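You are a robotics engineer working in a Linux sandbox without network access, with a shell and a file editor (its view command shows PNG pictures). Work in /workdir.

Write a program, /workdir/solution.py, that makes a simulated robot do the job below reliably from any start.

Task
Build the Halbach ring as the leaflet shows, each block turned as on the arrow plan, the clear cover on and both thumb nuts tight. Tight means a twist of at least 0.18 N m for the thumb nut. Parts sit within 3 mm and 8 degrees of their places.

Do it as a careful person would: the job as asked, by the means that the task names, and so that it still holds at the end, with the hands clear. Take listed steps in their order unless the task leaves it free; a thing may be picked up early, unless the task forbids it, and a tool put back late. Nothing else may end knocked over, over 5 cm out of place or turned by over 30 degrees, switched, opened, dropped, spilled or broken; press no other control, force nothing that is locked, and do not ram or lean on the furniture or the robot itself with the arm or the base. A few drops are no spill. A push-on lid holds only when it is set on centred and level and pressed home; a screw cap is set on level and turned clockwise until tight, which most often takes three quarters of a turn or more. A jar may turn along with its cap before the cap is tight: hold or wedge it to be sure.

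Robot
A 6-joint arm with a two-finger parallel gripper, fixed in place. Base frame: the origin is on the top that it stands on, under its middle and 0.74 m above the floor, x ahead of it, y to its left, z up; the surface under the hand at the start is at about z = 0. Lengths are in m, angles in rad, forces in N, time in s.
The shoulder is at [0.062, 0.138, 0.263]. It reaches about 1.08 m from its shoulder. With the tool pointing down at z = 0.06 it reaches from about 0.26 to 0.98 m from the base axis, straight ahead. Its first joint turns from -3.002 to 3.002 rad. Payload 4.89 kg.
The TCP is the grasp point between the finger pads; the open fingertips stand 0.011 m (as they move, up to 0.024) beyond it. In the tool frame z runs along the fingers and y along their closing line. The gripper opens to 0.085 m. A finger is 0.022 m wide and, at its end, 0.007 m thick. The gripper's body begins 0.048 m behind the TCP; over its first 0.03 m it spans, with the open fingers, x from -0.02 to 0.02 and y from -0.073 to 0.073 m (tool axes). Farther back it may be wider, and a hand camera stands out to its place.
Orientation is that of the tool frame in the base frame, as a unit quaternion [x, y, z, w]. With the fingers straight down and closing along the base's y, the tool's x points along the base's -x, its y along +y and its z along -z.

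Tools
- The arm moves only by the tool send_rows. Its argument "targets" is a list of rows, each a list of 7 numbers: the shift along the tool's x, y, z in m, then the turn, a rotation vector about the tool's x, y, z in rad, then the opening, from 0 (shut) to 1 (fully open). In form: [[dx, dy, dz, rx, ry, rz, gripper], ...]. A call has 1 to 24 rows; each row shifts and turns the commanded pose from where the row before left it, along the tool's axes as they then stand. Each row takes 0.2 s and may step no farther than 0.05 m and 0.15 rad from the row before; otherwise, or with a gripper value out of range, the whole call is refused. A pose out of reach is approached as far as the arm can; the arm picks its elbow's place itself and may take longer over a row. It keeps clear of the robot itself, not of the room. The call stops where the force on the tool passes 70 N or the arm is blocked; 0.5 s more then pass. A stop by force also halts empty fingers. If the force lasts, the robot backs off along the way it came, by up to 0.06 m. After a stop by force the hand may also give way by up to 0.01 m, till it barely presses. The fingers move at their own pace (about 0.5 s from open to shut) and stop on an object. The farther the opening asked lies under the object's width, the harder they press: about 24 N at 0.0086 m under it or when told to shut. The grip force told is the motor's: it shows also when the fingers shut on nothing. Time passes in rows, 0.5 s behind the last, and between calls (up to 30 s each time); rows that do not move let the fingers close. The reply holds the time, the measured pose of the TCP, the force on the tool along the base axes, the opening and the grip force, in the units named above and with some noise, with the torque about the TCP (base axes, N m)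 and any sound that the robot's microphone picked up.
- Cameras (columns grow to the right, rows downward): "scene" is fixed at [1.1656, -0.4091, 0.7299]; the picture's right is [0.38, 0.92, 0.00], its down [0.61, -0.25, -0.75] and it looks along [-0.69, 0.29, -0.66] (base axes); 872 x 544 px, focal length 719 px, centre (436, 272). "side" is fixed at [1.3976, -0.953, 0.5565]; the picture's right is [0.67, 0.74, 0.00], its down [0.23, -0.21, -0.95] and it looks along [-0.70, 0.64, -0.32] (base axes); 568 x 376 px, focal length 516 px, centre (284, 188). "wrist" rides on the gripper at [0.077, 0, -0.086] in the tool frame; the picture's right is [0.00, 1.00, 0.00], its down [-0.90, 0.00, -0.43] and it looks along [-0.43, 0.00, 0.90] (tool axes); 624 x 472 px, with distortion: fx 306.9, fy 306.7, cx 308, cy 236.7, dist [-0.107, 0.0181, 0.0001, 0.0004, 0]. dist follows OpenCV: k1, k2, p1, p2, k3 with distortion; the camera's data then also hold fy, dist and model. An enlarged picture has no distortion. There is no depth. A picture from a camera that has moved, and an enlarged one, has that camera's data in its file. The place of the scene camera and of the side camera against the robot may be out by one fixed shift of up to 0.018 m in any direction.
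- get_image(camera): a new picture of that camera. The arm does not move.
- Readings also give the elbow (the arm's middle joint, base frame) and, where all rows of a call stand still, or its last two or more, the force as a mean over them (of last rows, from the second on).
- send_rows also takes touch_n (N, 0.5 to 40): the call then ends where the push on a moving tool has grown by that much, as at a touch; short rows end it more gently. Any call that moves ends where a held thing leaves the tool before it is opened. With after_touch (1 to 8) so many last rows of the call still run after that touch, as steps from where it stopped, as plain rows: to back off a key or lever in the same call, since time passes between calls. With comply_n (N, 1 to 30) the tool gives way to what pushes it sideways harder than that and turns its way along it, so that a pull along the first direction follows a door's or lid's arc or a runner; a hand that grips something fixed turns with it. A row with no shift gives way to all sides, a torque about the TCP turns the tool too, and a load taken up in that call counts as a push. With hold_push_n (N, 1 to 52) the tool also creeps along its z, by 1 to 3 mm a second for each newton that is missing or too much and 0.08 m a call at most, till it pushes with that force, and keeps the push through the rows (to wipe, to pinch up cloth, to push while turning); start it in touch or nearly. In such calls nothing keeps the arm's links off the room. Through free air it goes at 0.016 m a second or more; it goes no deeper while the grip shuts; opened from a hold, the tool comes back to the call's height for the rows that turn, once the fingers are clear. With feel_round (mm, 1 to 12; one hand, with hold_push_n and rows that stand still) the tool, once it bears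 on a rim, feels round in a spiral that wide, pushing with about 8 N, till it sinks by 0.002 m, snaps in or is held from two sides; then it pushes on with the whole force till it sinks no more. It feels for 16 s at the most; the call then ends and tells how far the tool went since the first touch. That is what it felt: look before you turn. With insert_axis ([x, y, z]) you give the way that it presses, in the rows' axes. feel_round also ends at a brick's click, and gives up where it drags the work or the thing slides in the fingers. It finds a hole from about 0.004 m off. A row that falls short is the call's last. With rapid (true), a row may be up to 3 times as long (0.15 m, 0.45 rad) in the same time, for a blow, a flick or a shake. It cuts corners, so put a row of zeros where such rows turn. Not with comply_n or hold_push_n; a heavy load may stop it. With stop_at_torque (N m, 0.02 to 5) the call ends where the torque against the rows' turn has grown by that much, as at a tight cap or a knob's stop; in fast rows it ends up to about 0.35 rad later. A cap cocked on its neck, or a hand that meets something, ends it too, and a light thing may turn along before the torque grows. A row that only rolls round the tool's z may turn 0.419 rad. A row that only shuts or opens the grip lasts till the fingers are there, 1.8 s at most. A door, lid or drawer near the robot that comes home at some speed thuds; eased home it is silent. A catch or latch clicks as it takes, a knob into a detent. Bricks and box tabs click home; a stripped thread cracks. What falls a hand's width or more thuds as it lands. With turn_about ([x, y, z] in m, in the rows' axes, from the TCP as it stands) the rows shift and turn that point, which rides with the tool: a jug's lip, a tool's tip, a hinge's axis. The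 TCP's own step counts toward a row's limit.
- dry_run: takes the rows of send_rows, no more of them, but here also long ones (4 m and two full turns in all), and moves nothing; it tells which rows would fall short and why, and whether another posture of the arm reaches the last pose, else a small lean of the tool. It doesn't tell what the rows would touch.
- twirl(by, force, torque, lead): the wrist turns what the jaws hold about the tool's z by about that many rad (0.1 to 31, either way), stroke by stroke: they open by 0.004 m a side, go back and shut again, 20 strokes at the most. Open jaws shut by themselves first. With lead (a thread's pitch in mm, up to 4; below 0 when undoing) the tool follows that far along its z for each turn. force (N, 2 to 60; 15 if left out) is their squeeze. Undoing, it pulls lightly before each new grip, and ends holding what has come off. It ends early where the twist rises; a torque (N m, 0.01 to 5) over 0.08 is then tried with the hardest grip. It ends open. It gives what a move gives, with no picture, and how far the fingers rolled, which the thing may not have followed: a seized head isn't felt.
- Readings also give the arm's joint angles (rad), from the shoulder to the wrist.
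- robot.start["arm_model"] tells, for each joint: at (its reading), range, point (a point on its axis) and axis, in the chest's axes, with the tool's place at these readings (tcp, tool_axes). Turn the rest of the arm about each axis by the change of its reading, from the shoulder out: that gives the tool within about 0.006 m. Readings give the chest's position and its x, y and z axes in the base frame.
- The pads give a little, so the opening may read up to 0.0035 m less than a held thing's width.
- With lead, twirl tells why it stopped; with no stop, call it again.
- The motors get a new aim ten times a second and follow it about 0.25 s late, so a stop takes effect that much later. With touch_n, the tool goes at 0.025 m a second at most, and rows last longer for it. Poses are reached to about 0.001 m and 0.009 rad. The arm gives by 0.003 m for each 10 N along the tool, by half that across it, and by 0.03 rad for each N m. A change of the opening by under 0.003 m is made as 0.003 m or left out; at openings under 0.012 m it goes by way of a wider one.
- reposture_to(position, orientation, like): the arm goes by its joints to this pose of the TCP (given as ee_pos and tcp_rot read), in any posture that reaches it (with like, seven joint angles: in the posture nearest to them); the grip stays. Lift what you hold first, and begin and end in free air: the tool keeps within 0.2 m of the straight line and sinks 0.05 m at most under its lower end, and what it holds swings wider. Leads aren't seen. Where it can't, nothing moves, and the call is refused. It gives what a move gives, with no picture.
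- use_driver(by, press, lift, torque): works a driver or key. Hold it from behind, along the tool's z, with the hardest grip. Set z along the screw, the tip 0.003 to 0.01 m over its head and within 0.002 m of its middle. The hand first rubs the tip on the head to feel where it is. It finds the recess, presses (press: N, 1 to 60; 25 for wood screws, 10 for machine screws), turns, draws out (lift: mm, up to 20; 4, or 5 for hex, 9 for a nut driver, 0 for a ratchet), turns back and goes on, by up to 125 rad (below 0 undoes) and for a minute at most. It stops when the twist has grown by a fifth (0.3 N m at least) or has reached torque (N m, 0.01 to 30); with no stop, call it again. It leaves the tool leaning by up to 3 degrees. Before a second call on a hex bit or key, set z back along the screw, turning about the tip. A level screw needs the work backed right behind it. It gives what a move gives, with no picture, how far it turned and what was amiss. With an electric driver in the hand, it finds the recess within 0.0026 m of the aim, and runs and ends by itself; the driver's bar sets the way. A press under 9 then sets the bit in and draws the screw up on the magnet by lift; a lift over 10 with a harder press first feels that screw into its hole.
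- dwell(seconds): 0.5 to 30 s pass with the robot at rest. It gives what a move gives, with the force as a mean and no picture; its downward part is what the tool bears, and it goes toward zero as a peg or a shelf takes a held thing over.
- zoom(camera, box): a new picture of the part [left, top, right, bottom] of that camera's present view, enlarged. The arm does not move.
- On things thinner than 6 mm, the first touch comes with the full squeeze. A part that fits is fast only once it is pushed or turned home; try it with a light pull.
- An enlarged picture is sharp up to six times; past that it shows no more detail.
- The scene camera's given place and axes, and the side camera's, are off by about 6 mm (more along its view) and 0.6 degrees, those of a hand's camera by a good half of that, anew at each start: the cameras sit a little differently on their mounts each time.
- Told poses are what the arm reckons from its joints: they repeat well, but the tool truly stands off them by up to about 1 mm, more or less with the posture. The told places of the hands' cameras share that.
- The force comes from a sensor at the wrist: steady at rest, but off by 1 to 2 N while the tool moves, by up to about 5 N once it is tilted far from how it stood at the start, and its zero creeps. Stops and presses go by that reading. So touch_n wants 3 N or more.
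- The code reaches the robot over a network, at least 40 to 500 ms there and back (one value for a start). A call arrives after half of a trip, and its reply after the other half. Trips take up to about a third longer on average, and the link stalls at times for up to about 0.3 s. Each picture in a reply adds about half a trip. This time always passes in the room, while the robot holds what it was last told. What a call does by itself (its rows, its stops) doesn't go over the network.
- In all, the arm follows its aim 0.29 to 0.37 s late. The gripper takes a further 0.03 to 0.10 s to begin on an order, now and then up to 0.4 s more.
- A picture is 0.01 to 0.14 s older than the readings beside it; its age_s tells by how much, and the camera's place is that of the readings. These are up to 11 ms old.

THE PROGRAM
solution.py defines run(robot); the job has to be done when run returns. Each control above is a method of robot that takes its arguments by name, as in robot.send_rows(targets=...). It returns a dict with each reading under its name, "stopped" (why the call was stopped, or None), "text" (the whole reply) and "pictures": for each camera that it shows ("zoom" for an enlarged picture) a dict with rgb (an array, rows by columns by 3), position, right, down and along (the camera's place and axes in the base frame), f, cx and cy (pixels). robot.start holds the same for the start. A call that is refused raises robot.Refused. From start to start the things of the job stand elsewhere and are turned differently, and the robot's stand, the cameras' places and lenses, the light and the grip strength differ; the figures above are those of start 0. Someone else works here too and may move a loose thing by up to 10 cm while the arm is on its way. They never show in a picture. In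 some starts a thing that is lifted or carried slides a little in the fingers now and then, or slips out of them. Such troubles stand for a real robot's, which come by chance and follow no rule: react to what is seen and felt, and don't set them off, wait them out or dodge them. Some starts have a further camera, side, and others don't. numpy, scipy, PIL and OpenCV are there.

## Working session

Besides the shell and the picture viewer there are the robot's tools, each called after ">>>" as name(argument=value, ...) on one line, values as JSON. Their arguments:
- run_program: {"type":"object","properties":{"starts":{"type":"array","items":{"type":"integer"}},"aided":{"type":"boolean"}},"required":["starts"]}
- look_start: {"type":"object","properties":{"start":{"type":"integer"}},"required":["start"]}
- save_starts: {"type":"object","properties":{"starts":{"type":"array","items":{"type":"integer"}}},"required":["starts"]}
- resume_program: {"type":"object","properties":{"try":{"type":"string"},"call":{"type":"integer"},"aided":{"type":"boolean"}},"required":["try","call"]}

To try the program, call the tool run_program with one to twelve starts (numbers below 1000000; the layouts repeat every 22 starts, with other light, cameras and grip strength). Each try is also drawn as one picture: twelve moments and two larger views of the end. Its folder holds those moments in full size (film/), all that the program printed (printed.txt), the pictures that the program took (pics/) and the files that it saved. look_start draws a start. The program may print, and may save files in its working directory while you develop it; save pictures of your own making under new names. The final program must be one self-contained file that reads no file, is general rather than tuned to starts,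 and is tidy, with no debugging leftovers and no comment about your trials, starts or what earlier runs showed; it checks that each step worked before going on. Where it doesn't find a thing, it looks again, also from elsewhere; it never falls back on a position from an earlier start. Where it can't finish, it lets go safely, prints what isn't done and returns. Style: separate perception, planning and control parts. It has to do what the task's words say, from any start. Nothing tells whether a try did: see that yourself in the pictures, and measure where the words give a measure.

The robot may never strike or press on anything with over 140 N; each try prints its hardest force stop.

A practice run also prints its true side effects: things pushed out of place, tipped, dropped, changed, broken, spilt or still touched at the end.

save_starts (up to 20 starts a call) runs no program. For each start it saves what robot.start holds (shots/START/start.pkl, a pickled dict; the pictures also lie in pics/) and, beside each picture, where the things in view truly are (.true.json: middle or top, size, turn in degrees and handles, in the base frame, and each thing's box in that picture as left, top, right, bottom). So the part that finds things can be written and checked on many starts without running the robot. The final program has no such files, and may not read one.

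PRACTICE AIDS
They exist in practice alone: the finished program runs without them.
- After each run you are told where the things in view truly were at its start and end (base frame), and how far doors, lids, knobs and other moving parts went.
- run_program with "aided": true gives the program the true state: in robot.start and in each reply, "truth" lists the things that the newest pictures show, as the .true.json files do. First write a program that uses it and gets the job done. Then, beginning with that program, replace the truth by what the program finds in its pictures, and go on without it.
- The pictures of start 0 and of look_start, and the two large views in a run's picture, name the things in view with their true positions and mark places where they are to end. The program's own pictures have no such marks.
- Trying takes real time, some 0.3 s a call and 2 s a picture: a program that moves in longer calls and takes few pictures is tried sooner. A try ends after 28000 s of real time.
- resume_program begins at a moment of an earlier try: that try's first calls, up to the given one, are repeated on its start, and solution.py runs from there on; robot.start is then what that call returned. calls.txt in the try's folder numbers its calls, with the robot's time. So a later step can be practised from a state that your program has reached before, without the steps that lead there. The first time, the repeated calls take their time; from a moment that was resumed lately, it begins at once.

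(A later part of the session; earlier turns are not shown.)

```bash
cd /workdir; sed -n 420,660p src/d_control.py
```

```text
        rough = min(near, key=lambda other: across(other.pose, part.pose))
        part, share = measure_loose(view, rough, world.base)
        world.loose[world.loose.index(rough)] = part
        return part

    def take(self, kind):
        """Ends holding a part in a grasp that suits a seat; a part that lies badly is first set down anew."""
        hand, world = self.hand, self.world
        part = None
        for _ in range(16):
            measured = part is not None
            part = part or self.choose_part(kind)
            if not measured and part.range > 0.25 and not world.on_base(part):
                part.pose = standing(part)
            grasp, poses = self.choose_grasp(part)
            distance, angle = apart(hand.aim, grasp.hover)
            hand.opening = grasp.gap
            if not measured or distance > 0.025 or angle > 0.5:
                hand.move(poses)
                part = self.inspect(part)
                continue
            self.close_on(part, grasp)
            if grasp.rest is None:
                return
            part = self.set_down(grasp.rest)
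        raise Trouble(f"no {kind} could be taken")

    def close_on(self, part, grasp):
        hand = self.hand
        hand.move([grasp.hover, grasp.tool @ level(z=-0.028)])
        if hand.creep(grasp.tool) and apart(hand.pose, grasp.tool)[0] > 0.003:
            raise Trouble(f"the fingers touched something before they were round the {part.kind}")
        if not hand.squeeze(grasp.width):
            raise Trouble(f"the fingers closed to {hand.gap:.3f} m, which is not the {part.kind}'s width")
        self.world.loose.remove(part)
        hand.held, hand.held_width = Part(part.kind, inverse(grasp.tool) @ part.pose), grasp.width

    def check_hold(self, view=None):
        """Measures where the held part sits in the fingers."""
        hand = self.hand
        if view is None:
            view = hand.look(around(hand.pose @ hand.held.pose, 0.12 if hand.held.kind == "cover" else 0.03))
        pose, share = measure_held(view, hand.held, view.behind(hand.balls()))
        if share > 0.35:
            hand.held.pose = pose
        return share > 0.35

    def let_go(self):
        """Opens the fingers and draws them off the part."""
        hand = self.hand
        part, hand.held = hand.held, None
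        hand.set_gap(max(hand.gap, hand.held_width) + RELEASE_PLAY)
        hand.move([hand.aim @ level(z=-STANDOFF)])
        return part

    def set_down(self, rest):
        """Puts the held part on a free place of the table, and looks at it there."""
        hand, world = self.hand, self.world
        gap = hand.held_width + RELEASE_PLAY
        goal = plan_set_down(world, hand.aim, hand.held, rest, gap)
        if goal is None:
            raise Trouble(f"there is no free place for the {hand.held.kind}")
        place = goal @ hand.held.pose
        self.travel(raised(goal, 0.06))
        self.check_hold()
        corrected = place @ inverse(hand.held.pose)
        if world.clearance(raised(corrected, 0.002), gap) > 0:
            goal = corrected
        hand.move([raised(goal, 0.012)])
        hand.creep(raised(goal, -0.004), touch=3.0)
        part = Part(self.let_go().kind, place, 0.2)
        world.loose.append(part)
        return self.inspect(part)

    # ---- Fitting ----

    def bring_over_seat(self):
        """Carries the held part over a seat and measures both; returns the seat's index and pose."""
        hand, world = self.hand, self.world
        kind = hand.held.kind
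        for _ in range(3):
            choice = choose_seat(world, hand.aim, hand.held)
            if choice is None:
                raise Trouble(f"no seat can be reached with the {kind} as it is held")
            index, seat = choice
            on_base = inverse(world.base) @ seat
            self.travel(raised(seat, HOVER[kind]) @ inverse(hand.held.pose))
            view = hand.look()
            if not self.track_base(view):
                self.locate_base()
                continue
            if not self.check_hold(view if kind == "cover" else None):
                raise Trouble(f"the {kind} could not be made out in the fingers")
            seat = world.base @ on_base
            goal = seat @ inverse(hand.held.pose)
            if tilt_of(goal) > LEAN_ALLOWED[kind] or world.clearance(raised(goal, 0.004), hand.held_width) < 0:
                raise Trouble(f"the {kind} has slid too far in the fingers")
            return index, seat
        raise Trouble("the base does not show from over the seat")

    def lower_onto(self, seat, entry, wanted):
        """Lowers the held part from just over its entry until it is no more than `wanted` over its seat."""
        hand = self.hand
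        goal = seat @ inverse(hand.held.pose)
        hand.move([raised(goal, max(hand.aim[2, 3] - goal[2, 3], entry + 0.004))])
        hand.move_exactly(raised(goal, entry + 0.004))
        hand.creep(raised(goal, -0.002))
        if hand.pose[2, 3] - goal[2, 3] > wanted:
            hand.feel(radius=3, push=8)
        return hand.pose[2, 3] - goal[2, 3] < wanted

    def fit(self, kind):
        """Takes a part, brings it into a seat and checks it there."""
        hand, world = self.hand, self.world
        self.take(kind)
        for _ in range(3):
            index, seat = self.bring_over_seat()
            if self.lower_onto(seat, *ENTRY[kind]) and (kind != "nut" or self.start_thread(index)):
                break
            hand.move([raised(hand.aim, HOVER[kind])])
        else:
            raise Trouble(f"the {kind} did not go into its seat")
        if kind == "nut":
            self.tighten(index)
        self.let_go()
        world.done.add((kind, index))
        self.check_seated(kind, index)

    def is_seated(self, view, kind, index):
        seat = self.world.seat(kind, index)
        pose, shows = measure_seated(view, kind, seat, self.world.base, view.behind(self.hand.balls()))
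        distance, angle = apart(seat, pose)
        return shows and distance < 0.0025 and angle < np.radians(6)

    def check_seated(self, kind, index):
        """Looks whether a part is in its seat, from where the hand is and if need be from elsewhere."""
        hand, world = self.hand, self.world
        seat = world.seat(kind, index)
        if kind == "block" and self.is_seated(hand.look(around(seat, 0.03)), kind, index):
            return
        for _ in range(2):
            view = self.locate_base()
            if kind != "cover":
                view = hand.look(around(world.seat(kind, index), 0.03))
            if self.is_seated(view, kind, index):
                return
        world.done.remove((kind, index))
        raise Trouble(f"the {kind} is not seen in its seat")

    def check_blocks(self):
        """Looks over all pockets once more, and opens again those whose block is not as planned."""
        self.locate_base()
        view = self.hand.look(circle(self.world.base[:2, 3], RING_RADIUS, POST_TOP))
        for index in range(PART_COUNTS["block"]):
            if not self.is_seated(view, "block", index):
                self.check_seated("block", index)

    # ---- Thumb nuts ----

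    def start_thread(self, index):
        """Turns the held nut onto its stud; returns whether it then resists a light pull."""
        hand, world = self.hand, self.world
        stud = level(*(hand.pose @ hand.held.pose)[:2, 3])
        tools = stud @ level(yaw=-np.arange(1, 41) * 0.14) @ inverse(stud) @ hand.aim
        free = (world.clearance(raised(tools, 0.002), hand.held_width) > 0) & (posture(tools).roll > posture(hand.aim).roll)
        count = np.argmin(np.r_[free, False])
        hand.send(hand.rows(tools[:count]), hold_push_n=4, stop_at_torque=0.12)
        return hand.creep(raised(hand.aim, 0.005), touch=4.0)

    def tighten(self, index):
        raise SystemExit

    # ---- The whole job ----

    def recover(self):
        """Gets the hand empty and into free air, and looks at what the trouble has left."""
        hand, world = self.hand, self.world
        if hand.held is not None:
            self.set_down(rest_poses(hand.held.kind)[0][0])
            return
        spot = hand.aim[:3, 3] * (1, 1, 0)
        if hand.aim[2, 3] < CRUISE_HEIGHT:
            hand.set_gap(max(hand.opening, hand.gap + RELEASE_PLAY))
            hand.move([hand.aim @ level(z=-STANDOFF)])
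        if self.look_at(spot, 0.24, FULL_GAP):
            self.note_parts(hand.look())

    def build(self):
        world = self.world
        for kind in PART_COUNTS:
            setbacks = 0
            while world.missing(kind):
                try:
                    if setbacks:
                        self.recover()
                    self.fit(kind)
                    if kind == "block" and not world.missing(kind):
                        self.check_blocks()
                    setbacks = 0
                except Trouble as trouble:
                    print(f"Setback: {trouble}.")
                    setbacks += 1
                    if setbacks > 6:
                        raise


HOVER = {"block": 0.056, "cover": 0.03, "nut": 0.03}
ENTRY = {"block": (0.016, 0.004), "cover": (0.012, 0.003), "nut": (0.007, 0.0063)}
LEAN_ALLOWED = {"block": 0.3, "cover": 0.25, "nut": 0.1}


def standing(part):
    """The pose of a part if it stands upright on the table."""
    return level(*part.pose[:2, 3], 0, yaw_of(part.pose)) @ rest_poses(part.kind)[0][0]


def run(robot):
    job = Job(robot)
    job.false_leads = []
    try:
        job.survey()
        job.build()
    except Trouble as trouble:
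        print(f"Not done: {trouble}.")
```

```bash
cd /workdir; cat src/c_plan.py
```

```text
# ======================================================================================
# Planning
# ======================================================================================

# The arm: where its first axis stands, its link lengths, and how far its last joint may roll.
ARM_AXIS, SHOULDER_HEIGHT = np.array([0.06, 0.0]), 0.263
UPPER_ARM, FOREARM, WRIST_SIDE, WRIST_LINK, TOOL_LENGTH = 0.425, 0.392, 0.134, 0.100, 0.242
ROLL_LIMIT, FULL_GAP = 2.92, 0.085
DOWN = frame(X, -Y, -Z, np.zeros(3))
STANDOFF, CRUISE_HEIGHT, SURVEY_HEIGHT = 0.075, 0.105, 0.31


@dataclass
class Handling:
    """How a kind of part is taken: its width, its top, the depth of the grip, the room for the fingers."""
    width: float
    top: float
    depth: float
    play: float
    yaws: np.ndarray


HANDLING = {
    "block": Handling(2 * BLOCK_HALF[0], BLOCK_HALF[2], 0.012, 0.014, np.arange(4) * np.pi / 2),
    "nut": Handling(2 * NUT_RADIUS, NUT_HALF, 0.0115, 0.014, np.arange(16) * np.pi / 8),
    "cover": Handling(2 * HUB_RADIUS, HUB_TOP, 0.0185, 0.018, np.arange(12) * np.pi / 6)}
RELEASE_PLAY = 0.009
HULLS = {
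    "block": grid(*[(-half, 0, half) for half in BLOCK_HALF]),
    "nut": np.concatenate([circle((0, 0), NUT_RADIUS, z, 8) for z in (-NUT_HALF, NUT_HALF)]),
    "cover": np.concatenate([cover_outline(32)[0] * share for share in (1, 0.7, 0.35)])}


def tip_reach(gap):
    """How far the fingertips stand beyond the tool's centre point."""
    return 0.024 - 0.013 * (gap / FULL_GAP) ** 2


def hand_balls(gap):
    """Balls (x, y, z, radius) that enclose the gripper and its camera, in the tool's frame."""
    tip = tip_reach(gap)
    finger = [(x, gap / 2 + 0.0035, tip - back, 0.004) for x in (-0.0075, 0, 0.0075) for back in (0.0035, 0.012, 0.021)]
    finger += [(0, gap / 2 + 0.006, tip - 0.032, 0.012), (0, gap / 2 + 0.014, tip - 0.05, 0.016),
               (0, gap / 4 + 0.032, -0.048, 0.019), (0, 0.05, -0.072, 0.021)]
    body = [(0, 0, z, 0.046) for z in (-0.095, -0.13, -0.165, -0.2)]
    body += [(0.081, 0, -0.098, 0.028), (0.055, 0, -0.115, 0.02), (-0.05, 0, -0.112, 0.032)]
    return np.r_[finger, np.multiply(finger, (1, -1, 1, 1)), body]


@dataclass
class Posture:
    """The arm for each of a stack of tool poses."""
    possible: np.ndarray
    roll: np.ndarray
    wrist_radius: np.ndarray
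    stretch: np.ndarray
    balls: np.ndarray


def posture(tools):
    along = tools[..., :3, 2]
    wrist = tools[..., :3, 3] - TOOL_LENGTH * along
    flat = wrist[..., :2] - ARM_AXIS
    swing = np.arctan2(flat[..., 1], flat[..., 0]) - np.arcsin(np.minimum(WRIST_SIDE / np.linalg.norm(flat, axis=-1), 1))
    out = np.stack([np.cos(swing), np.sin(swing), np.zeros_like(swing)], -1)
    left = np.cross(Z, out)
    link = unit(np.cross(along, left))
    corner = wrist - WRIST_LINK * link
    fore_end = corner - WRIST_SIDE * left
    shoulder = np.r_[ARM_AXIS, SHOULDER_HEIGHT]
    radius, height = ((fore_end - shoulder) * out).sum(-1), fore_end[..., 2] - SHOULDER_HEIGHT
    stretch = np.hypot(radius, height)
    rise = np.arctan2(height, radius) + np.arccos(np.clip(
        (UPPER_ARM ** 2 + stretch ** 2 - FOREARM ** 2) / (2 * UPPER_ARM * stretch), -1, 1))
    elbow = shoulder + UPPER_ARM * (np.cos(rise)[..., None] * out + np.sin(rise)[..., None] * Z)
    roll = np.arctan2((np.cross(tools[..., :3, 0], link) * along).sum(-1), -(tools[..., :3, 0] * link).sum(-1))
    limbs = [(wrist, corner, 3, 0.055), (corner + 0.02 * left, fore_end - 0.01 * left, 4, 0.058),
             (fore_end, elbow, 7, 0.055), (shoulder + WRIST_SIDE * left, elbow + WRIST_SIDE * left, 7, 0.068)]
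    balls = np.stack([np.concatenate([start + share * (end - start), np.full_like(start[..., :1], size)], -1)
                      for start, end, count, size in limbs for share in np.linspace(0, 1, count)], -2)
    possible = (radius > 0.13) & (stretch < 0.81) & (abs(swing) < 2.8) & (abs(roll) < ROLL_LIMIT) & (along[..., 2] < -0.45)
    return Posture(possible, roll, radius, stretch, balls)


@dataclass
class Prism:
    """An obstacle: a box whose upright edges are rounded, kept at a distance by a margin."""
    pose: np.ndarray
    half: tuple
    rounding: float = 0.0
    margin: float = 0.002

    def distance(self, points):
        beyond = abs((points - self.pose[:3, 3]) @ self.pose[:3, :3]) - self.half
        sides = beyond[..., :2] + self.rounding
        side = np.linalg.norm(np.maximum(sides, 0), axis=-1) + np.minimum(sides.max(-1), 0) - self.rounding
        top = beyond[..., 2]
        return np.hypot(np.maximum(side, 0), np.maximum(top, 0)) + np.minimum(np.maximum(side, top), 0) - self.margin


def cylinder(pose, radius, bottom, top):
    return Prism(pose @ level(z=(bottom + top) / 2), (radius, radius, (top - bottom) / 2), radius)


STAND = [Prism(level(0.015, -0.042, 0.085), (0.135, 0.173, 0.017), margin=0.004),
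         cylinder(level(*ARM_AXIS), 0.085, 0, 0.34), cylinder(level(-0.085, -0.175), 0.04, 0, 1.2)]


def part_prisms(part):
    if part.kind == "block":
        return [Prism(part.pose, BLOCK_HALF)]
    if part.kind == "nut":
        return [cylinder(part.pose, NUT_RADIUS, -NUT_HALF, NUT_HALF)]
    sheet = part.pose @ level(z=COVER_THICK / 2)
    return [cylinder(part.pose, COVER_RADIUS, 0, COVER_THICK), cylinder(part.pose, HUB_RADIUS, 0, HUB_TOP),
            Prism(sheet, (POSTS[1, 0] + COVER_EAR, 0.045, COVER_THICK / 2), 0.03)]


class World:
    """What is known of the bench: the base, the boards, the loose parts and the parts built in."""

    def __init__(self):
        self.base = None
        self.boards = {}
        self.arrows = None
        self.loose = []
        self.done = set()
        self.known_ground = []

    def board_list(self):
        return [(pose, {"plan": PLAN_HALF, "leaflet": LEAFLET_HALF}[name]) for name, pose in self.boards.items()]

    def seat(self, kind, index=0):
        """Where a part is to end."""
        if kind == "block":
            return self.base @ level(*POCKETS[index], PLATE_TOP + BLOCK_HALF[2], self.arrows[index])
        if kind == "nut":
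            return self.base @ level(*POSTS[index], POST_TOP + COVER_THICK + NUT_HALF)
        return self.base @ level(z=POST_TOP)

    def open_seats(self, kind):
        """The indices and poses of the seats still to be filled, once for each turn that fits."""
        yaws = {"block": [0.0], "cover": [0.0, np.pi], "nut": np.arange(16) * np.pi / 8}[kind]
        ways = [(index, yaw) for index in self.missing(kind) for yaw in yaws]
        return [index for index, _ in ways], np.array([self.seat(kind, index) @ level(yaw=yaw) for index, yaw in ways])

    def built(self):
        return [Part(kind, self.seat(kind, index)) for kind, index in sorted(self.done)]

    def missing(self, kind):
        return [index for index in range(PART_COUNTS[kind]) if (kind, index) not in self.done]

    def on_base(self, part):
        return ground_height(self.base, carry(part.pose, HULLS[part.kind])).max() > 0

    def obstacles(self, ignore=None):
        prisms = []
        for board, half in self.board_list():
            prisms += [Prism(board_face(board) @ level(0, BOARD_LENGTH / 2, -0.07), (half, BOARD_LENGTH / 2, 0.07), margin=0.007),
                       Prism(board @ level(0, 0.32, 0.6), (0.45, 0.1, 0.6))]
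        if self.base is not None:
            prisms += [Prism(self.base @ level(*PLATE_MIDDLE), (*PLATE_HALF, PLATE_TOP), margin=0.001),
                       Prism(self.base, (RING_RADIUS, RING_RADIUS, RING_TOP), RING_RADIUS, 0.001)]
            if ("cover", 0) not in self.done:
                prisms += [cylinder(self.base @ level(*post), POST_RADIUS, 0, STUD_TOP) for post in POSTS]
        for part in self.loose + self.built():
            if part is not ignore:
                prisms += part_prisms(part)
        return prisms

    def clearance(self, tools, gap, held=None, ignore=None):
        """The least distance to anything for each tool pose; below zero where the arm cannot be there."""
        arm = posture(tools)
        balls = hand_balls(gap)
        if held is not None:
            balls = np.r_[balls, np.pad(carry(held.pose, HULLS[held.kind]), ((0, 0), (0, 1)))]
        points = carry(tools, balls[:, :3])
        least = np.where(arm.possible, 0.05, -1.0)
        lowest = (points[..., 2] - balls[:, 3]).min(-1)
        least = np.where(lowest < 0.001, np.minimum(least, lowest - 0.001), least)
        for prism in STAND + self.obstacles(ignore):
            if prism.distance(tools[..., :3, 3]).min() < 0.3:
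                least = np.minimum(least, (prism.distance(points) - balls[:, 3]).min(-1))
        for prism in self.obstacles()[:2 * len(self.boards)]:
            least = np.minimum(least, (prism.distance(arm.balls[..., :3]) - arm.balls[..., 3]).min(-1))
        return least

    def free_spots(self, kind, near, ignore=None):
        """Places on the table, among those where things have stood, with room all round for a part."""
        room = 0.125 if kind == "cover" else 0.055
        spots = grid(*[np.arange(-0.6, 0.6, 0.025)] * 2, [0.003]) + (*near[:2], 0)
        reach = np.linalg.norm(spots[:, :2] - ARM_AXIS, axis=1)
        spots = spots[(reach > 0.36) & (reach < 0.78) & (Delaunay(self.known_ground).find_simplex(spots[:, :2]) >= 0)]
        space = np.min([prism.distance(spots) for prism in self.obstacles(ignore)], axis=0)
        cost = np.linalg.norm(spots - near, axis=1) + 6 * np.maximum(room + 0.02 - space, 0)
        return [spots[index, :2] for index in np.argsort(cost) if space[index] > room - 0.012]


def lean_and_yaw(tool):
    """Splits a tool's orientation into a lean (a level rotation vector) and a turn about the vertical."""
    lean = unit(np.cross(-Z, tool[:3, 2])) * np.arccos(np.clip(-tool[2, 2], -1, 1))
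    return lean, yaw_of(rigid(turn=-lean) @ tool)


def sweep(start, goal, extra_turn=0.0, bulge=0.0, step=0.022):
    """Tool poses from one pose to another, on a line or on a bow."""
    (lean, yaw), (end_lean, end_yaw) = lean_and_yaw(start), lean_and_yaw(goal)
    turn = wrapped(end_yaw - yaw) + extra_turn
    shift = goal[:3, 3] - start[:3, 3]
    length = max(np.linalg.norm(shift) + 1.6 * abs(bulge), 0.31 * np.hypot(turn, np.linalg.norm(end_lean - lean)), 1e-6)
    shares = np.linspace(0, 1, int(np.ceil(length / step)) + 1)[1:, None]
    tools = rigid(turn=lean + shares * (end_lean - lean)) @ level(yaw=yaw + shares[:, 0] * turn) @ DOWN
    tools[:, :3, 3] = start[:3, 3] + shares * shift + bulge * np.sin(np.pi * shares) * unit(np.cross(Z, shift))
    return tools


def plan_route(world, start, goal, gap, held=None):
    """Legs of tool poses that lead clear of everything to the goal, or None."""
    def staged(tool, height, radius):
        flat = tool[:2, 3] - ARM_AXIS
        push = unit(flat) * max(radius - np.linalg.norm(flat), 0)
        return level(*push, max(height - tool[2, 3], 0)) @ tool

    ends = world.clearance(np.array([start, goal]), gap, held)
    lowest = max(min(start[2, 3], goal[2, 3]), CRUISE_HEIGHT)
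    best_margin, best = -0.004, None
    for height, radius, bulge in sorted(itertools.product(
            (lowest, lowest + 0.025, lowest + 0.06, 0.22, SURVEY_HEIGHT + 0.02), (0, 0.36, 0.45), (0, 0.08, -0.08, 0.17, -0.17)),
            key=lambda way: max(way[0] - lowest, 0) + 0.2 * way[1] + 0.6 * abs(way[2])):
        first, last = staged(start, height, radius), staged(goal, height, radius)
        for extra_turn in (0, 2 * np.pi, -2 * np.pi):
            legs = [sweep(start, first), sweep(first, last, extra_turn, bulge), sweep(last, goal)]
            tools = np.concatenate([[start], *legs])
            if abs(np.diff(posture(tools).roll)).max() > 1:
                continue
            from_ends = [np.linalg.norm(tools[:, :3, 3] - end[:3, 3], axis=1) for end in (start, goal)]
            needed = np.minimum(0.01, np.min([end - 0.001 + 0.1 * np.maximum(way - 0.04, 0) for end, way in zip(ends, from_ends)], axis=0))
            margin = (world.clearance(tools, gap, held) - needed).min()
            if margin >= 0:
                return legs
            if margin > best_margin:
                best_margin, best = margin, legs
    return best


def effort(start, tools):
    """A rough measure of the way from a tool pose to each of several."""
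    roll = abs(posture(tools).roll - posture(start).roll)
    return np.maximum(np.linalg.norm(tools[..., :3, 3] - start[:3, 3], axis=-1), 0.3 * roll) + 0.02 * roll


def tightness(clearances):
    """The cost of passing close to things."""
    return 60 * np.maximum(0.015 - clearances, 0)


def plan_look(world, start, point, height, gap):
    """A tool pose at a height from which the hand camera has a point in the free part of its picture."""
    yaw, ahead, aside = grid(np.arange(16) * np.pi / 8, (0.0, 0.25), (0.0, 0.35, -0.35)).T
    drop = height + 0.086 - point[2]
    tools = level(*point[:2], height, yaw) @ level((0.33 + ahead) * drop - 0.077, aside * drop) @ DOWN
    room = world.clearance(tools, gap)
    cost = effort(start, tools) + tightness(room) + 1.5 * (ahead + abs(aside))
    cost += 0.5 * (posture(tools).wrist_radius < 0.2)
    return tools[np.where(room > 0.004, cost, np.inf).argmin()] if room.max() > 0.004 else None


@dataclass
class Grasp:
    """A tool pose round a part; with `rest`, the part is only to be set down anew in that attitude."""
    tool: np.ndarray
    width: float
    gap: float
    rest: np.ndarray = None

    @property
    def hover(self):
        return self.tool @ level(z=-STANDOFF)


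def approach_room(world, tools, gap, part):
    steps = tools[:, None] @ level(z=-np.array([0, 0.012, 0.025, 0.05, STANDOFF]))
    return world.clearance(steps, gap, ignore=part).min(1)


def rate_seatings(world, kind, grips, ignore=None):
    """For each open seat and each grip: the tool's pose at the seat and the cost of working there."""
    indices, seats = world.open_seats(kind)
    tools = seats[:, None] @ grips
    way = HANDLING[kind]
    room = world.clearance(raised(tools, 0.006), way.width + RELEASE_PLAY, ignore=ignore)
    cost = tightness(room) + np.where(room < 0, np.inf, 0)
    for part in world.loose:
        if part is not ignore and world.on_base(part):
            cost[across(seats, part.pose) < (0.12 if kind == "cover" else 0.028)] = np.inf
    if kind == "nut":
        to_ring = unit(world.base[:2, 3] - tools[..., :2, 3])
        cost += 0.3 * posture(tools).roll - 0.4 * (tools[..., :2, 0] * to_ring).sum(-1)
    return indices, seats, tools, cost


def choose_seat(world, start, held):
    """The index and pose of the open seat that a held part reaches best, or None."""
    indices, seats, tools, cost = rate_seatings(world, held.kind, inverse(held.pose)[None])
    cost = (cost + 0.5 * effort(start, tools))[:, 0]
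    return (indices[cost.argmin()], seats[cost.argmin()]) if np.isfinite(cost.min()) else None


def direct_grasps(world, start, part):
    """Grasps from straight above in which a part can go right to a seat, the best first."""
    if part.pose[2, 2] < np.cos(0.35):
        return []
    way = HANDLING[part.kind]
    grips = level(z=way.top - way.depth + tip_reach(way.width), yaw=way.yaws) @ DOWN
    tools = part.pose @ grips
    gap = way.width + way.play
    room = approach_room(world, tools, gap, part)
    _, _, ends, end_cost = rate_seatings(world, part.kind, grips, part)
    onward = 0.1 * abs(posture(ends).roll - posture(tools).roll) + end_cost
    cost = effort(start, tools) + tightness(room) + onward.min(0)
    if part.kind == "cover":
        cost += 2 * abs(np.cos(way.yaws))
    return [Grasp(tools[index], way.width, gap) for index in np.argsort(cost) if room[index] > 0 and np.isfinite(cost[index])]


def pinches(part):
    """Closing lines across a part: the direction, the width and the points that the pads can bear on."""
    axes = part.pose[:3, :3].T
    if part.kind == "block":
        for index in np.flatnonzero(abs(axes[:, 2]) < 0.5):
            spans = [[0] if axis == index else np.linspace(-0.85, 0.85, 6) * BLOCK_HALF[axis] for axis in range(3)]
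            for side in (1, -1):
                yield side * axes[index], 2 * BLOCK_HALF[index], carry(part.pose, grid(*spans))
        return
    way = HANDLING[part.kind]
    line = carry(part.pose, grid([0], [0], way.top - np.linspace(0.001, way.depth + 0.003, 12)))
    if tilt_of(part.pose) < 0.35:
        directions = circle((0, 0), 1, count=12) @ axes
    else:
        directions = np.outer((1, -1), unit(np.cross(axes[2], Z)))
    for direction in directions:
        yield direction, way.width, line


def leaning_grips(part):
    """Tool poses at any lean whose pads cover a good share of a part, with the width and that share."""
    for closing, width, bearing in pinches(part):
        down = unit(closing * closing[2] - Z)
        upright = frame(np.cross(closing, down), closing, down, bearing.mean(0))
        x, z, lean = grid(np.arange(-3, 4) * 0.004, np.arange(-1, 4) * 0.003, np.arange(-5, 6) * 0.18).T
        tools = upright @ level(x, 0, z) @ rigid(turn=lean[:, None] * Y) @ level(z=-tip_reach(width))
        local = carry(inverse(tools), bearing)
        shares = ((abs(local[..., 0]) < 0.0105) & (local[..., 2] < tip_reach(width) - 0.001)).mean(1)
        shares -= 8 * abs(local[..., 0].mean(1))
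        yield tools[shares > 0.3], width, shares[shares > 0.3]


def rest_poses(kind):
    """The attitudes in which a part may be set down, each with how little it is wanted."""
    if kind == "cover":
        return [(np.eye(4), 0)]
    upright = level(z=HANDLING[kind].top)
    if kind == "nut":
        return [(upright, 0), (upright @ DOWN, 0)]
    return [(upright, 0)] + [(rests[0], 5) for rests in SOLIDS[kind].rests[2:]]


def shifting_grasps(world, start, part):
    """Grasps by which a part that lies badly can be set down upright in the open, the best first."""
    options = []
    for tools, width, shares in leaning_grips(part):
        gap = width + 0.012
        balls = hand_balls(width)
        grips = inverse(part.pose) @ tools
        room = approach_room(world, tools, gap, part) if len(tools) else np.zeros(0)
        for rest, dislike in rest_poses(part.kind):
            ends = rest @ grips
            lowest = (carry(ends, balls[:, :3])[..., 2] - balls[:, 3]).min(1)
            cost = dislike + tightness(room) + 0.3 * effort(start, tools) - 2 * shares + 100 * np.maximum(0.004 - lowest, 0)
            cost += 0.5 * (tilt_of(tools) ** 2 + tilt_of(ends) ** 2) + 10 * np.maximum(0.2 - posture(tools).wrist_radius, 0)
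            usable = np.flatnonzero((room > 0) & (lowest > 0.002) & (ends[:, 2, 2] < -0.55))
            kept = []
            for index in usable[np.argsort(cost[usable])]:
                if all(tools[index, :3, 2] @ tools[other, :3, 2] < 0.999 for other in kept):
                    kept.append(index)
                    options.append((cost[index], Grasp(tools[index], width, gap, rest)))
    return [grasp for _, grasp in sorted(options, key=lambda option: option[0])]


def plan_set_down(world, start, held, rest, gap):
    """The tool pose that sets a held part down at a free place nearby, or None."""
    for spot in world.free_spots(held.kind, (start @ held.pose)[:3, 3])[:40]:
        tools = level(*spot, 0, np.arange(24) * np.pi / 12) @ rest @ inverse(held.pose)
        room = np.minimum(approach_room(world, tools, gap, None), world.clearance(raised(tools, STANDOFF), gap, held))
        room = np.minimum(room, world.clearance(raised(tools, 0.003), gap, held))
        room[posture(tools).wrist_radius < 0.2] = -1
        if room.max() > 0.004:
            return tools[np.where(room > 0.004, effort(start, tools) + tightness(room), np.inf).argmin()]
    return None


def plan_strokes(world, seat, gap):
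    """The widest clear range of turns over a nut's seat: the tool's pose at its start, and its width."""
    way = HANDLING["nut"]
    grip = seat @ level(z=way.top - way.depth + tip_reach(way.width)) @ DOWN
    rolls = np.arange(-ROLL_LIMIT + 0.1, ROLL_LIMIT - 0.1, 0.1)
    tools = grip @ level(yaw=rolls - posture(grip).roll)
    clear = np.r_[False, world.clearance(tools, gap) > 0, False]
    ranges = np.flatnonzero(np.diff(clear)).reshape(-1, 2) - (0, 1)
    if len(ranges) == 0:
        return None, 0.0
    first, last = max(ranges, key=np.ptp)
    return tools[first], rolls[last] - rolls[first]
```

```bash
cd /workdir; ls runs/013_start13 | head -20; grep -n "PRINT" runs/013_start13/log.txt; grep -n -B32 -A22 "PRINT.*fingers closed" runs/013_start13/log.txt | cut -c1-240
```

```text
calls.txt
film
film.png
log.txt
pics
printed.txt
solution.py
states.pkl
view005.pkl
view007.pkl
view009.pkl
view011.pkl
view013.pkl
view015.pkl
view017.pkl
view019.pkl
view021.pkl
view023.pkl
view028.pkl
view029.pkl
146: 56    93   16 PRINT Setback: the fingers closed to 0.008 m, which is not the block's width.
490:232   300   34 PRINT Setback: a move was stopped: stopped in row 20: the force on the tool passed its limit at 75 N (the readings are from after the stop); the commanded pose is now the measured one.
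114- 38    67   15   measure_loose  block[544.2 -116.3 16.0 y103.6 t0.0] [427.6 -242.6 0.0 y30.0 t0.0] -> (block[544.0 -116.9 16.0 y103.5 t0.0] 0.9167)
115- 38    67   15   choose_grasp  block[544.0 -116.9 16.0 y103.5 t0.0] -> (grasp[544.0 -116.9 43.3 y-76.5 t180.0] ([544.0 -116.9 118.3 y-76.5 t180.0]))
116- 39    69   15        send_rows 2  [ 544.  -116.9   71.2] q7 -2.31 F [-0.5, -0.2, 0.3] Tz 0.0 gap 0.034 0.0  
117- 40    71   15        send_rows 7 {'touch_n': 4.0} [ 544.3 -116.7   42.9] q7 -2.31 F [0.0, -0.1, 0.0] Tz 0.01 gap 0.034 0.0  
118- 41    73   15        send_rows 1  [ 544.3 -116.7   43. ] q7 -2.31 F [0.2, -0.1, 0.5] Tz 0.02 gap 0.02 22.4  
119- 42    76   15        send_rows 13  [ 412.6 -296.7  114.1] q7 -1.52 F [0.1, 0.0, -0.3] Tz -0.01 gap 0.02 22.9  
120- 43    76   15        zoom
121- 43    76   15     base fit [428.7 -243.3 -0.0 y29.9 t0.0] 0.78
122- 43    76   15   track_base   -> True
123- 44    76   15        zoom
124- 44    76   15   measure_held  block[0.0 0.0 27.3 y180.0 t180.0]  -> ([-0.9 0.2 27.6 y-179.5 t178.3] 0.7262)
125- 44    76   15 > lower_onto  [414.1 -297.4 30.0 y29.9 t0.0] 0.016 0.004
126- 45    77   15        send_rows 1  [ 414.2 -297.3  114. ] q7 -1.50 F [-0.9, 0.8, -0.3] Tz 0.01 gap 0.02 23.6  
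127- 46    78   15        send_rows 1  [ 414.4 -297.5   78.1] q7 -1.50 F [-0.6, 0.0, -0.3] Tz 0.01 gap 0.02 23.2  
128- 47    80   15        send_rows 6 {'touch_n': 4.0} [ 415.  -296.9   71.1] q7 -1.50 F [1.3, 0.9, -0.8] Tz 0.01 gap 0.02 23.0 stopped in row 4: the force on the tool changed by as much as was asked; the commanded pose now lies on the ro 
129- 48    83   15        send_rows 5 {'hold_push_n': 8, 'feel_round': 3} [ 415.4 -297.2   57.4] q7 -1.50 F [-0.4, 0.1, 1.1] Tz 0.02 gap 0.02 22.6 stopped in row 5: it sank and bears again, or is held from two sides; the commanded pose is n
130- 48    83   15   lower_onto -> True
131- 49    84   15        send_rows 1  [ 415.4 -297.2   57.4] q7 -1.50 F [-0.5, 0.0, 0.5] Tz 0.02 gap 0.0293 0.0  
132- 50    85   15        send_rows 2  [ 417.7 -295.6  131.7] q7 -1.49 F [0.1, -0.4, -0.1] Tz -0.02 gap 0.0293 0.0  
133- 51    85   15        zoom
134- 51    85   16   measure_seated  block [414.1 -297.4 30.0 y29.9 t0.0] [428.7 -243.3 0.0 y29.9 t0.0]  -> ([414.0 -297.9 30.8 y29.4 t0.1] True)
135- 51    85   16   is_seated   block 5 -> True
136- 51    85   16 > fit  block
137- 51    85   16   choose_grasp  block[514.3 -66.4 16.0 y-0.0 t0.0] -> (grasp[514.3 -66.4 43.3 y-90.0 t180.0] n8)
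138- 52    88   16        send_rows 8  [514.5 -66.  118.1] q7 -2.00 F [-0.1, -0.1, 0.1] Tz 0.01 gap 0.034 0.0  
139- 53    88   16        zoom
140- 53    88   16   map b(242,-41) n(506,-415) b(366,84) b(340,36) b(249,-104) c(-223,-304) n(677,-134) b(515,-67) b(498,57)
141- 53    88   16   measure_loose  block[515.2 -66.9 16.0 y-1.4 t0.0] [428.7 -243.3 0.0 y29.9 t0.0] -> (block[515.4 -67.6 16.0 y-1.2 t0.0] 0.9167)
142- 53    88   16   choose_grasp  block[515.4 -67.6 16.0 y-1.2 t0.0] -> (grasp[515.4 -67.6 43.3 y-91.2 t180.0] ([515.4 -67.6 118.3 y-91.2 t180.0]))
143- 54    90   16        send_rows 2  [515.2 -67.5  71.1] q7 -1.99 F [-0.7, 0.4, 0.0] Tz 0.0 gap 0.034 0.1  
144- 55    92   16        send_rows 7 {'touch_n': 4.0} [515.7 -67.4  42.9] q7 -1.99 F [-0.4, 0.1, 0.4] Tz 0.0 gap 0.034 0.0  
145- 56    93   16        send_rows 1  [515.7 -67.4  42.8] q7 -1.99 F [-0.7, -0.4, 0.3] Tz 0.01 gap 0.008 0.1  
146: 56    93   16 PRINT Setback: the fingers closed to 0.008 m, which is not the block's width.
147- 56    93   16 > recover 
148- 57    94   16        send_rows 1  [515.7 -67.4  42.8] q7 -1.99 F [-0.6, -0.4, 0.4] Tz 0.0 gap 0.0173 0.1  
149- 58    95   16        send_rows 2  [515.3 -67.9 118.2] q7 -1.99 F [-0.7, 0.1, -0.1] Tz -0.01 gap 0.0173 0.2  
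150- 59    96   16        send_rows 3  [514.9 -98.1 239.9] q7 -2.08 F [-1.2, 0.2, 0.1] Tz -0.02 gap 0.0853 0.0  
151- 60    96   16        zoom
152- 60    96   17   map n(506,-415) b(366,84) c(-223,-304) n(677,-134) b(498,57) b(247,-103) b(241,-40) b(336,38) b(493,-15)
153- 60    96   17 > fit  block
154- 60    96   17   choose_grasp  block[493.5 -14.9 16.0 y-6.4 t0.0] -> (grasp[493.5 -14.9 43.3 y-96.4 t180.0] n4)
155- 61    99   17        send_rows 4  [493.6 -15.2 118. ] q7 -1.81 F [-0.9, -0.2, 0.3] Tz 0.0 gap 0.0345 0.1  
156- 62    99   17        zoom
157- 62    99   18   map n(506,-415) b(366,84) c(-223,-304) n(677,-134) b(247,-103) b(241,-40) b(336,38) b(498,56) b(492,-15)
158- 62    99   18   measure_loose  block[492.4 -14.9 16.0 y-4.3 t0.0] [428.7 -243.3 0.0 y29.9 t0.0] -> (block[492.5 -14.9 16.0 y-4.7 t0.0] 0.9643)
159- 62    99   18   choose_grasp  block[492.5 -14.9 16.0 y-4.7 t0.0] -> (grasp[492.5 -14.9 43.3 y-94.7 t180.0] ([492.5 -15.0 118.3 y-94.7 t180.0]))
160- 63   101   18        send_rows 2  [492.3 -15.4  71.3] q7 -1.84 F [-0.2, -0.1, 0.5] Tz 0.0 gap 0.0345 0.2  
161- 64   103   18        send_rows 8 {'touch_n': 4.0} [492.4 -15.4  43.2] q7 -1.84 F [-0.7, -0.1, -0.1] Tz 0.0 gap 0.0345 0.2  
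162- 65   104   18        send_rows 1  [492.3 -15.4  43.2] q7 -1.84 F [-0.7, -0.2, 0.3] Tz 0.01 gap 0.02 22.6  
163- 66   109   18        send_rows 21  [ 374.3 -229.   113.4] q7 0.07 F [-0.7, 0.3, -0.5] Tz 0.01 gap 0.02 22.3  
164- 67   109   18        zoom
165- 67   109   18     base fit [428.1 -244.0 -0.1 y29.8 t0.0] 0.73
166- 67   109   18   track_base   -> True
167- 68   109   18        zoom
168- 68   109   18   measure_held  block[0.0 0.0 27.3 y-90.0 t180.0]  -> ([-0.3 0.2 26.6 y-89.2 t179.7] 0.8452)
```

```bash
cd /workdir; cat src/b_see.py | sed -n 1,330p
```

```text
# ======================================================================================
# Perception
# ======================================================================================

def ramp(values, zero, one):
    return np.clip((values - zero) / (one - zero), 0, 1)


class View:
    """A picture without distortion, its camera's pose, and layers that rate each pixel's colour."""

    def __init__(self, picture, camera, gains=1.0, tool=None):
        self.picture = picture
        self.tool = tool
        self.rgb = (np.asarray(picture["rgb"]) * gains).astype(np.float32)
        self.focal = float(picture["f"])
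        self.middle = np.array([picture["cx"], picture["cy"]]) - 0.5
        self.size = np.array(self.rgb.shape[1::-1])
        self.camera = camera

    @property
    def eye(self):
        return self.camera[:3, 3]

    def local(self, points):
        return (points - self.eye) @ self.camera[:3, :3]

    def project(self, points):
        local = self.local(points)
        return local[..., :2] / np.maximum(local[..., 2:], 1e-3) * self.focal + self.middle

    def shows(self, points, border=0):
        pixels = self.project(points)
        return ((pixels >= border) & (pixels <= self.size - 1 - border)).all(-1)

    def scale(self, point):
        """Pixels per metre at a point."""
        return self.focal / max(self.local(point)[2], 1e-3)

    def on_level(self, pixels, z):
        """Where the pixels' rays meet the level z."""
        flat = (np.asarray(pixels, float) - self.middle) / self.focal
        rays = np.concatenate([flat, np.ones_like(flat[..., :1])], -1) @ self.camera[:3, :3].T
        return self.eye + rays * ((z - self.eye[2]) / np.minimum(rays[..., 2], -1e-3))[..., None]

    def read(self, layer, points, outside=0.0):
        pixels = np.rint(self.project(points))
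        inside = np.clip(pixels, 0, self.size - 1)
        index = inside.astype(int)
        return np.where((inside == pixels).all(-1), layer[index[..., 1], index[..., 0]], outside)

    def behind(self, balls):
        """A test for points that lie, in the picture, within the outline of any of the balls."""
        mask = np.zeros(self.rgb.shape[:2], np.uint8)
        for ball in balls:
            if self.local(ball[:3])[2] > 1.5 * ball[3]:
                cv2.circle(mask, np.rint(self.project(ball[:3])).astype(int).tolist(), int(ball[3] * self.scale(ball[:3])) + 1, 1, -1)
        return lambda points: self.read(mask, points) > 0

    @cached_property
    def smooth(self):
        return cv2.GaussianBlur(self.rgb, (0, 0), 0.7)

    @cached_property
    def logs(self):
        return np.moveaxis(np.log(cv2.GaussianBlur(self.rgb, (0, 0), 0.5) + 6), -1, 0)

    @cached_property
    def red(self):
        r, g, b = self.logs
        return ramp(r - g, 0.08, 0.22) * ramp(b - g, -0.4, -0.25)

    @cached_property
    def blue(self):
        r, g, b = self.logs
        return ramp(b - r, 0.17, 0.32) * ramp(b - g, 0.07, 0.18)

    @cached_property
    def painted(self):
        return np.maximum(self.red, self.blue)

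    @cached_property
    def unpainted(self):
        return 1 - self.painted

    @cached_property
    def yellow(self):
        r, g, b = self.logs
        return ramp(g - b, 0.3, 0.55) * ramp(r - g, -0.2, -0.05)

    @cached_property
    def dark(self):
        return ramp(self.logs[1] - np.percentile(self.logs[1, ::4, ::4], 70), -0.2, -0.8)

    @cached_property
    def pale(self):
        return (1 - self.dark) * ramp(np.ptp(self.logs, axis=0), 0.55, 0.3)

    @cached_property
    def tint(self):
        r, g, b = self.logs
        return cv2.GaussianBlur(b - 0.75 * g - 0.25 * r, (0, 0), 1.2)


def told_camera(picture):
    left, _, right = np.linalg.svd(np.column_stack([picture["right"], picture["down"], picture["along"]]))
    return frame(*(left @ right).T, picture["position"])


def blobs(mask, least=12):
    """The pixels of each connected patch of a mask."""
    count, labels, stats, _ = cv2.connectedComponentsWithStats(mask.astype(np.uint8))
    for label in range(1, count):
        left, top, width, height, area = stats[label]
        if area >= least:
            yield np.argwhere(labels[top:top + height, left:left + width] == label)[:, ::-1] + (left, top)


def climb(rate, pose, steps, axes=np.eye(3), halvings=3):
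    """Moves a pose uphill on a rating, in ever finer steps; returns the rating and the pose."""
    changes = grid(*[(0, -step, step) if step else (0,) for step in steps])
    best = 0.0
    for halving in range(halvings):
        for _ in range(8):
            poses = nudged(pose, changes / 2 ** halving, axes)
            ratings = rate(poses)
            choice = ratings.argmax()
            best, pose = ratings[choice], poses[choice]
            if choice == 0:
                break
    return best, pose


def best_climb(rate, poses, steps, tries=3, axes=np.eye(3)):
    """Climbs from the best few of the poses."""
    if len(poses) == 0:
        return 0.0, None
    poses = np.asarray(poses)
    starts = poses[np.argsort(-rate(poses))[:tries]]
    return max((climb(rate, start, steps, axes) for start in starts), key=lambda found: found[0])


# ---- Edge models: rows of a point, the edge's direction there and the normal of its face ----

def loop_edges(corners, normal, per_side=1):
    """Edge samples round a closed line; without a normal, each sample faces outward."""
    corners = np.asarray(corners, float)
    sides = np.roll(corners, -1, 0) - corners
    shares = (np.arange(per_side) + 1) / (per_side + 1)
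    points = (corners[:, None] + shares[:, None] * sides[:, None]).reshape(-1, 3)
    along = np.repeat(unit(sides), per_side, 0)
    normals = np.cross(along, Z) if normal is None else np.broadcast_to(normal, points.shape)
    return np.stack([points, along, normals], 1)


def turned_rows(rows, pose):
    """Model rows (a point, then directions) taken through a pose."""
    out = rows @ pose[:3, :3].T
    out[:, 0] += pose[:3, 3]
    return out


def base_edges(open_pockets):
    return np.concatenate([
        loop_edges(circle((0, 0), RING_RADIUS, RING_TOP, 64), Z),
        loop_edges(circle((0, 0), RING_BORE, RING_TOP, 16), Z),
        loop_edges(rectangle(STRIPE_MIDDLE, STRIPE_HALF, PLATE_TOP), Z, 14),
        loop_edges(rectangle(PLATE_MIDDLE, PLATE_HALF, PLATE_TOP), Z, 14),
        *[loop_edges(rectangle(POCKETS[index], POCKET_HALF, RING_TOP), Z, 4) for index in open_pockets]])


def block_faces():
    """Frame and half sizes of each face of a block, the top first."""
    for turn in (0 * X, np.pi * X, np.pi / 2 * X, -np.pi / 2 * X, np.pi / 2 * Y, -np.pi / 2 * Y):
        face = rigid(turn=turn)
        half = BLOCK_HALF @ abs(face[:3, :3])
        yield face @ level(z=half[2]), half[:2]


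def block_edges():
    sides = [turned_rows(loop_edges(rectangle((0, 0), half), Z, 7), face) for face, half in block_faces()]
    return np.concatenate(sides + [loop_edges(np.c_[ARROW, np.full(len(ARROW), BLOCK_HALF[2])], Z, 4)])


def nut_edges():
    end = np.concatenate([
        loop_edges(circle((0, 0), NUT_RADIUS - 0.0002, NUT_HALF, 40), Z),
        loop_edges(circle((0, 0), NUT_RADIUS - 0.0002, NUT_HALF, 40), None),
        loop_edges(circle((0, 0), NUT_BORE, NUT_HALF, 20), Z)])
    return np.concatenate([end, turned_rows(end, rigid(turn=np.pi * X))])


def cover_edges():
    outline = cover_outline(96)[0]
    return np.concatenate([
        loop_edges(outline, None),
        loop_edges(outline[::-1] + COVER_THICK * Z, None),
        loop_edges(circle((0, 0), HUB_RADIUS, HUB_TOP, 32), Z),
        loop_edges(circle((0, 0), HUB_BORE, HUB_TOP, 24), Z),
        *[loop_edges(circle(post, COVER_HOLE, COVER_THICK, 12)[::-1], None) for post in POSTS],
        *[loop_edges(circle(post, COVER_HOLE, 0.0, 12), None) for post in POSTS]])


EDGES = {"block": block_edges(), "nut": nut_edges(), "cover": cover_edges()}


def nearest_edges(view, pixels, normals, reach):
    """How far along its normal a clear edge lies from each pixel; NaN where there is none."""
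    offsets = np.arange(-np.ceil(reach) - 1, np.ceil(reach) + 1.1, 0.5)
    lines = pixels[:, None] + offsets[:, None] * normals[:, None]
    along = normals[:, None, ::-1] * (1, -1)
    profile = sum(cv2.remap(view.smooth, (lines + side * along).astype(np.float32), None, cv2.INTER_CUBIC)
                  for side in (-1.5, 0, 1.5)) / 3
    slope = np.linalg.norm(profile[:, 2:] - profile[:, :-2], axis=2)
    before, here, after = slope[:, :-2], slope[:, 1:-1], slope[:, 2:]
    offsets = offsets[2:-2]
    peaks = (here >= before) & (here > after) & (here > 2.0) & (here > 1.5 * np.percentile(slope, 20, axis=1)[:, None])
    rating = peaks * np.sqrt(here) * np.exp(-(offsets / reach) ** 2)
    pick = np.arange(len(pixels)), rating.argmax(1)
    fine = 0.25 * (before - after)[pick] / np.minimum((before - 2 * here + after)[pick], -1e-6)
    return np.where(rating[pick] > 0, offsets[pick[1]] + fine, np.nan)


def fit_edges(view, edges, pose, spread, reach, axes=np.eye(3), hidden=None):
    """Lays an edge model on the picture; returns the pose and the share of edges that were met.

    `spread` tells how far each shift and turn along the axes is expected to go, and `reach`
    how far from the model the first search looks.
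    """
    spread = np.maximum(spread, 1e-7)
    total = np.zeros(6)
    scale = view.scale(pose[:3, 3])
    finest = max(1.5, 0.0004 * scale)
    share = 0.0
    for search in np.geomspace(max(reach * scale, finest), finest, 4)[[0, 0, 1, 2, 3, 3]]:
        rows = turned_rows(edges, pose)
        used = (unit(view.eye - rows[:, 0]) * rows[:, 2]).sum(1) > 0.05
        used &= view.shows(rows[:, 0], search + 3)
        if hidden is not None:
            used &= ~hidden(rows[:, 0])
        if used.sum() < 15:
            return pose, 0.0
        pixels = view.project(rows[used, 0])
        normals = unit(view.project(rows[used, 0] + 1e-4 * rows[used, 1]) - pixels)[:, ::-1] * (1, -1)
        offsets = nearest_edges(view, pixels, normals, search)
        met = ~np.isnan(offsets)
        points, normals = rows[used, 0][met], normals[met]
        moved = [view.project(points + 1e-5 * axis) for axis in axes.T]
        moved += [view.project(points + 1e-5 * np.cross(axis, points - pose[:3, 3])) for axis in axes.T]
        slopes = np.stack([((there - pixels[met]) * normals).sum(1) / 1e-5 for there in moved], 1)
        change = np.zeros(6)
        for width in search / np.array([1, 2, 3, 4, 4, 4]):
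            weights = 1 / (width ** 2 + (offsets[met] - slopes @ change) ** 2) / 4
            normal_matrix = (slopes.T * weights) @ slopes + np.diag(spread ** -2)
            change = np.linalg.solve(normal_matrix, slopes.T @ (weights * offsets[met]) - total / spread ** 2)
        total += change
        pose = nudged(pose, change, axes)
        share = (abs(offsets[met] - slopes @ change) < finest / 2).sum() / len(offsets)
    return pose, share


# ---- The base and the two boards: flat prints, matched by their colours ----

def on_face(points):
    return carry(board_face(np.eye(4)), points)


BASE_PRINT = [
    ("yellow", patch(STRIPE_MIDDLE, STRIPE_HALF, PLATE_TOP, (16, 4))),
    ("dark", np.r_[circle((0, 0), 0.076, RING_TOP), circle((0, 0), 0.030, RING_TOP, 16)]),
    ("pale", np.r_[grid((-0.106, 0.106), np.linspace(-0.104, 0.082, 12), [PLATE_TOP]),
                   grid((-0.09, -0.075, 0.075, 0.09), (-0.078, -0.066, 0.066, 0.08), [PLATE_TOP])])]
PLAN_PRINT = [
    ("yellow", on_face(patch(PLAN_STRIPE_MIDDLE, PLAN_STRIPE_HALF, 0.0, (20, 4)))),
    ("dark", on_face(np.r_[circle(PLAN_DISC, 0.028), circle(PLAN_DISC, 0.045)])),
    ("painted", on_face(np.concatenate([
        grid((-0.019, 0.019), (-0.019, 0.019), [0]) + (*PLAN_DISC, 0) + spot
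        for spot in PLAN_SQUARE_RADIUS * unit(np.c_[POCKETS, np.zeros(8)])]))),
    ("pale", on_face(np.r_[circle(PLAN_DISC, 0.016, count=16), circle(PLAN_DISC, 0.124, count=40)]))]
LEAFLET_STRIPES = np.array([np.linspace((*left, 0), (*right, 0), 8) for left, right in (
    ((-0.187, 0.168), (-0.102, 0.154)), ((-0.188, 0.034), (-0.103, 0.021)),
    ((-0.054, 0.047), (0.033, 0.032)), ((0.083, 0.017), (0.183, 0.017)))])
LEAFLET_PRINT = [
    ("yellow", on_face(LEAFLET_STRIPES.reshape(-1, 3))),
    ("dark", on_face(np.concatenate([circle(middle, radius, count=14) for radius in (0.014, 0.028)
                                     for middle in ((-0.135, 0.199), (-0.001, 0.078), (0.133, 0.069))]))),
    ("pale", on_face(np.r_[grid((-0.205, -0.072, -0.064, 0.062, 0.205), np.linspace(0.01, 0.25, 12), [0]),
                           grid(np.linspace(0.03, 0.2, 8), (0.278, 0.297), [0])]))]


def rate_print(view, colours, poses):
    shares = [view.read(getattr(view, layer), carry(poses, points)).mean(-1) for layer, points in colours]
    return np.prod(shares, axis=0) ** (1 / len(shares))


def stripe_guesses(view, offset, half_length):
    """Level poses that put the point `offset` of a thing on a yellow stripe in the picture."""
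    guesses = []
    for pixels in blobs(cv2.morphologyEx(view.yellow, cv2.MORPH_CLOSE, np.ones((3, 3))) > 0.5):
        points = view.on_level(pixels, offset[2])[:, :2]
        middle = points.mean(0)
        axes = np.linalg.eigh(np.cov(points.T))[1]
        width, length = np.ptp(points @ axes, axis=0)
        if 0.06 < length < 2.6 * half_length and width < min(0.08, length / 2):
            slack = max(half_length - length / 2, 0) + 0.01
            for slide, side in itertools.product(np.arange(-slack, slack, 0.007), (1, -1)):
                along = side * axes[:, 1]
                stripe = level(*(middle + slide * along), 0, np.arctan2(along[1], along[0]))
                guesses.append(stripe @ level(-offset[0], -offset[1]))
    return guesses


def find_print(view, colours, guesses, tries=3):
    return best_climb(lambda poses: rate_print(view, colours, poses), guesses, (0.005, 0.005, 0, 0, 0, 0.03), tries)


def find_plan(view):
    return find_print(view, PLAN_PRINT, stripe_guesses(view, on_face(np.array([[*PLAN_STRIPE_MIDDLE, 0]]))[0],
                                                       PLAN_STRIPE_HALF[0]))


def find_leaflet(view):
    """Tries each yellow patch in the picture as one of the stripes drawn on the leaflet."""
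    patches = sorted(blobs(cv2.morphologyEx(view.yellow, cv2.MORPH_CLOSE, np.ones((3, 3))) > 0.4, 8), key=len)[-16:]
    yaws = np.arange(72) * np.pi / 36
    guesses = [level(*view.on_level(pixels.mean(0), stripe[2])[:2], 0, yaws) @ level(-stripe[0], -stripe[1])
               for pixels in patches for stripe in on_face(LEAFLET_STRIPES.mean(1))]
    guesses = np.reshape(guesses, (-1, 4, 4))
    facing = ((view.eye - guesses[:, :3, 3]) * board_face(guesses)[:, :3, 2]).sum(1) > 0
    return find_print(view, LEAFLET_PRINT, guesses[facing], tries=6)
```

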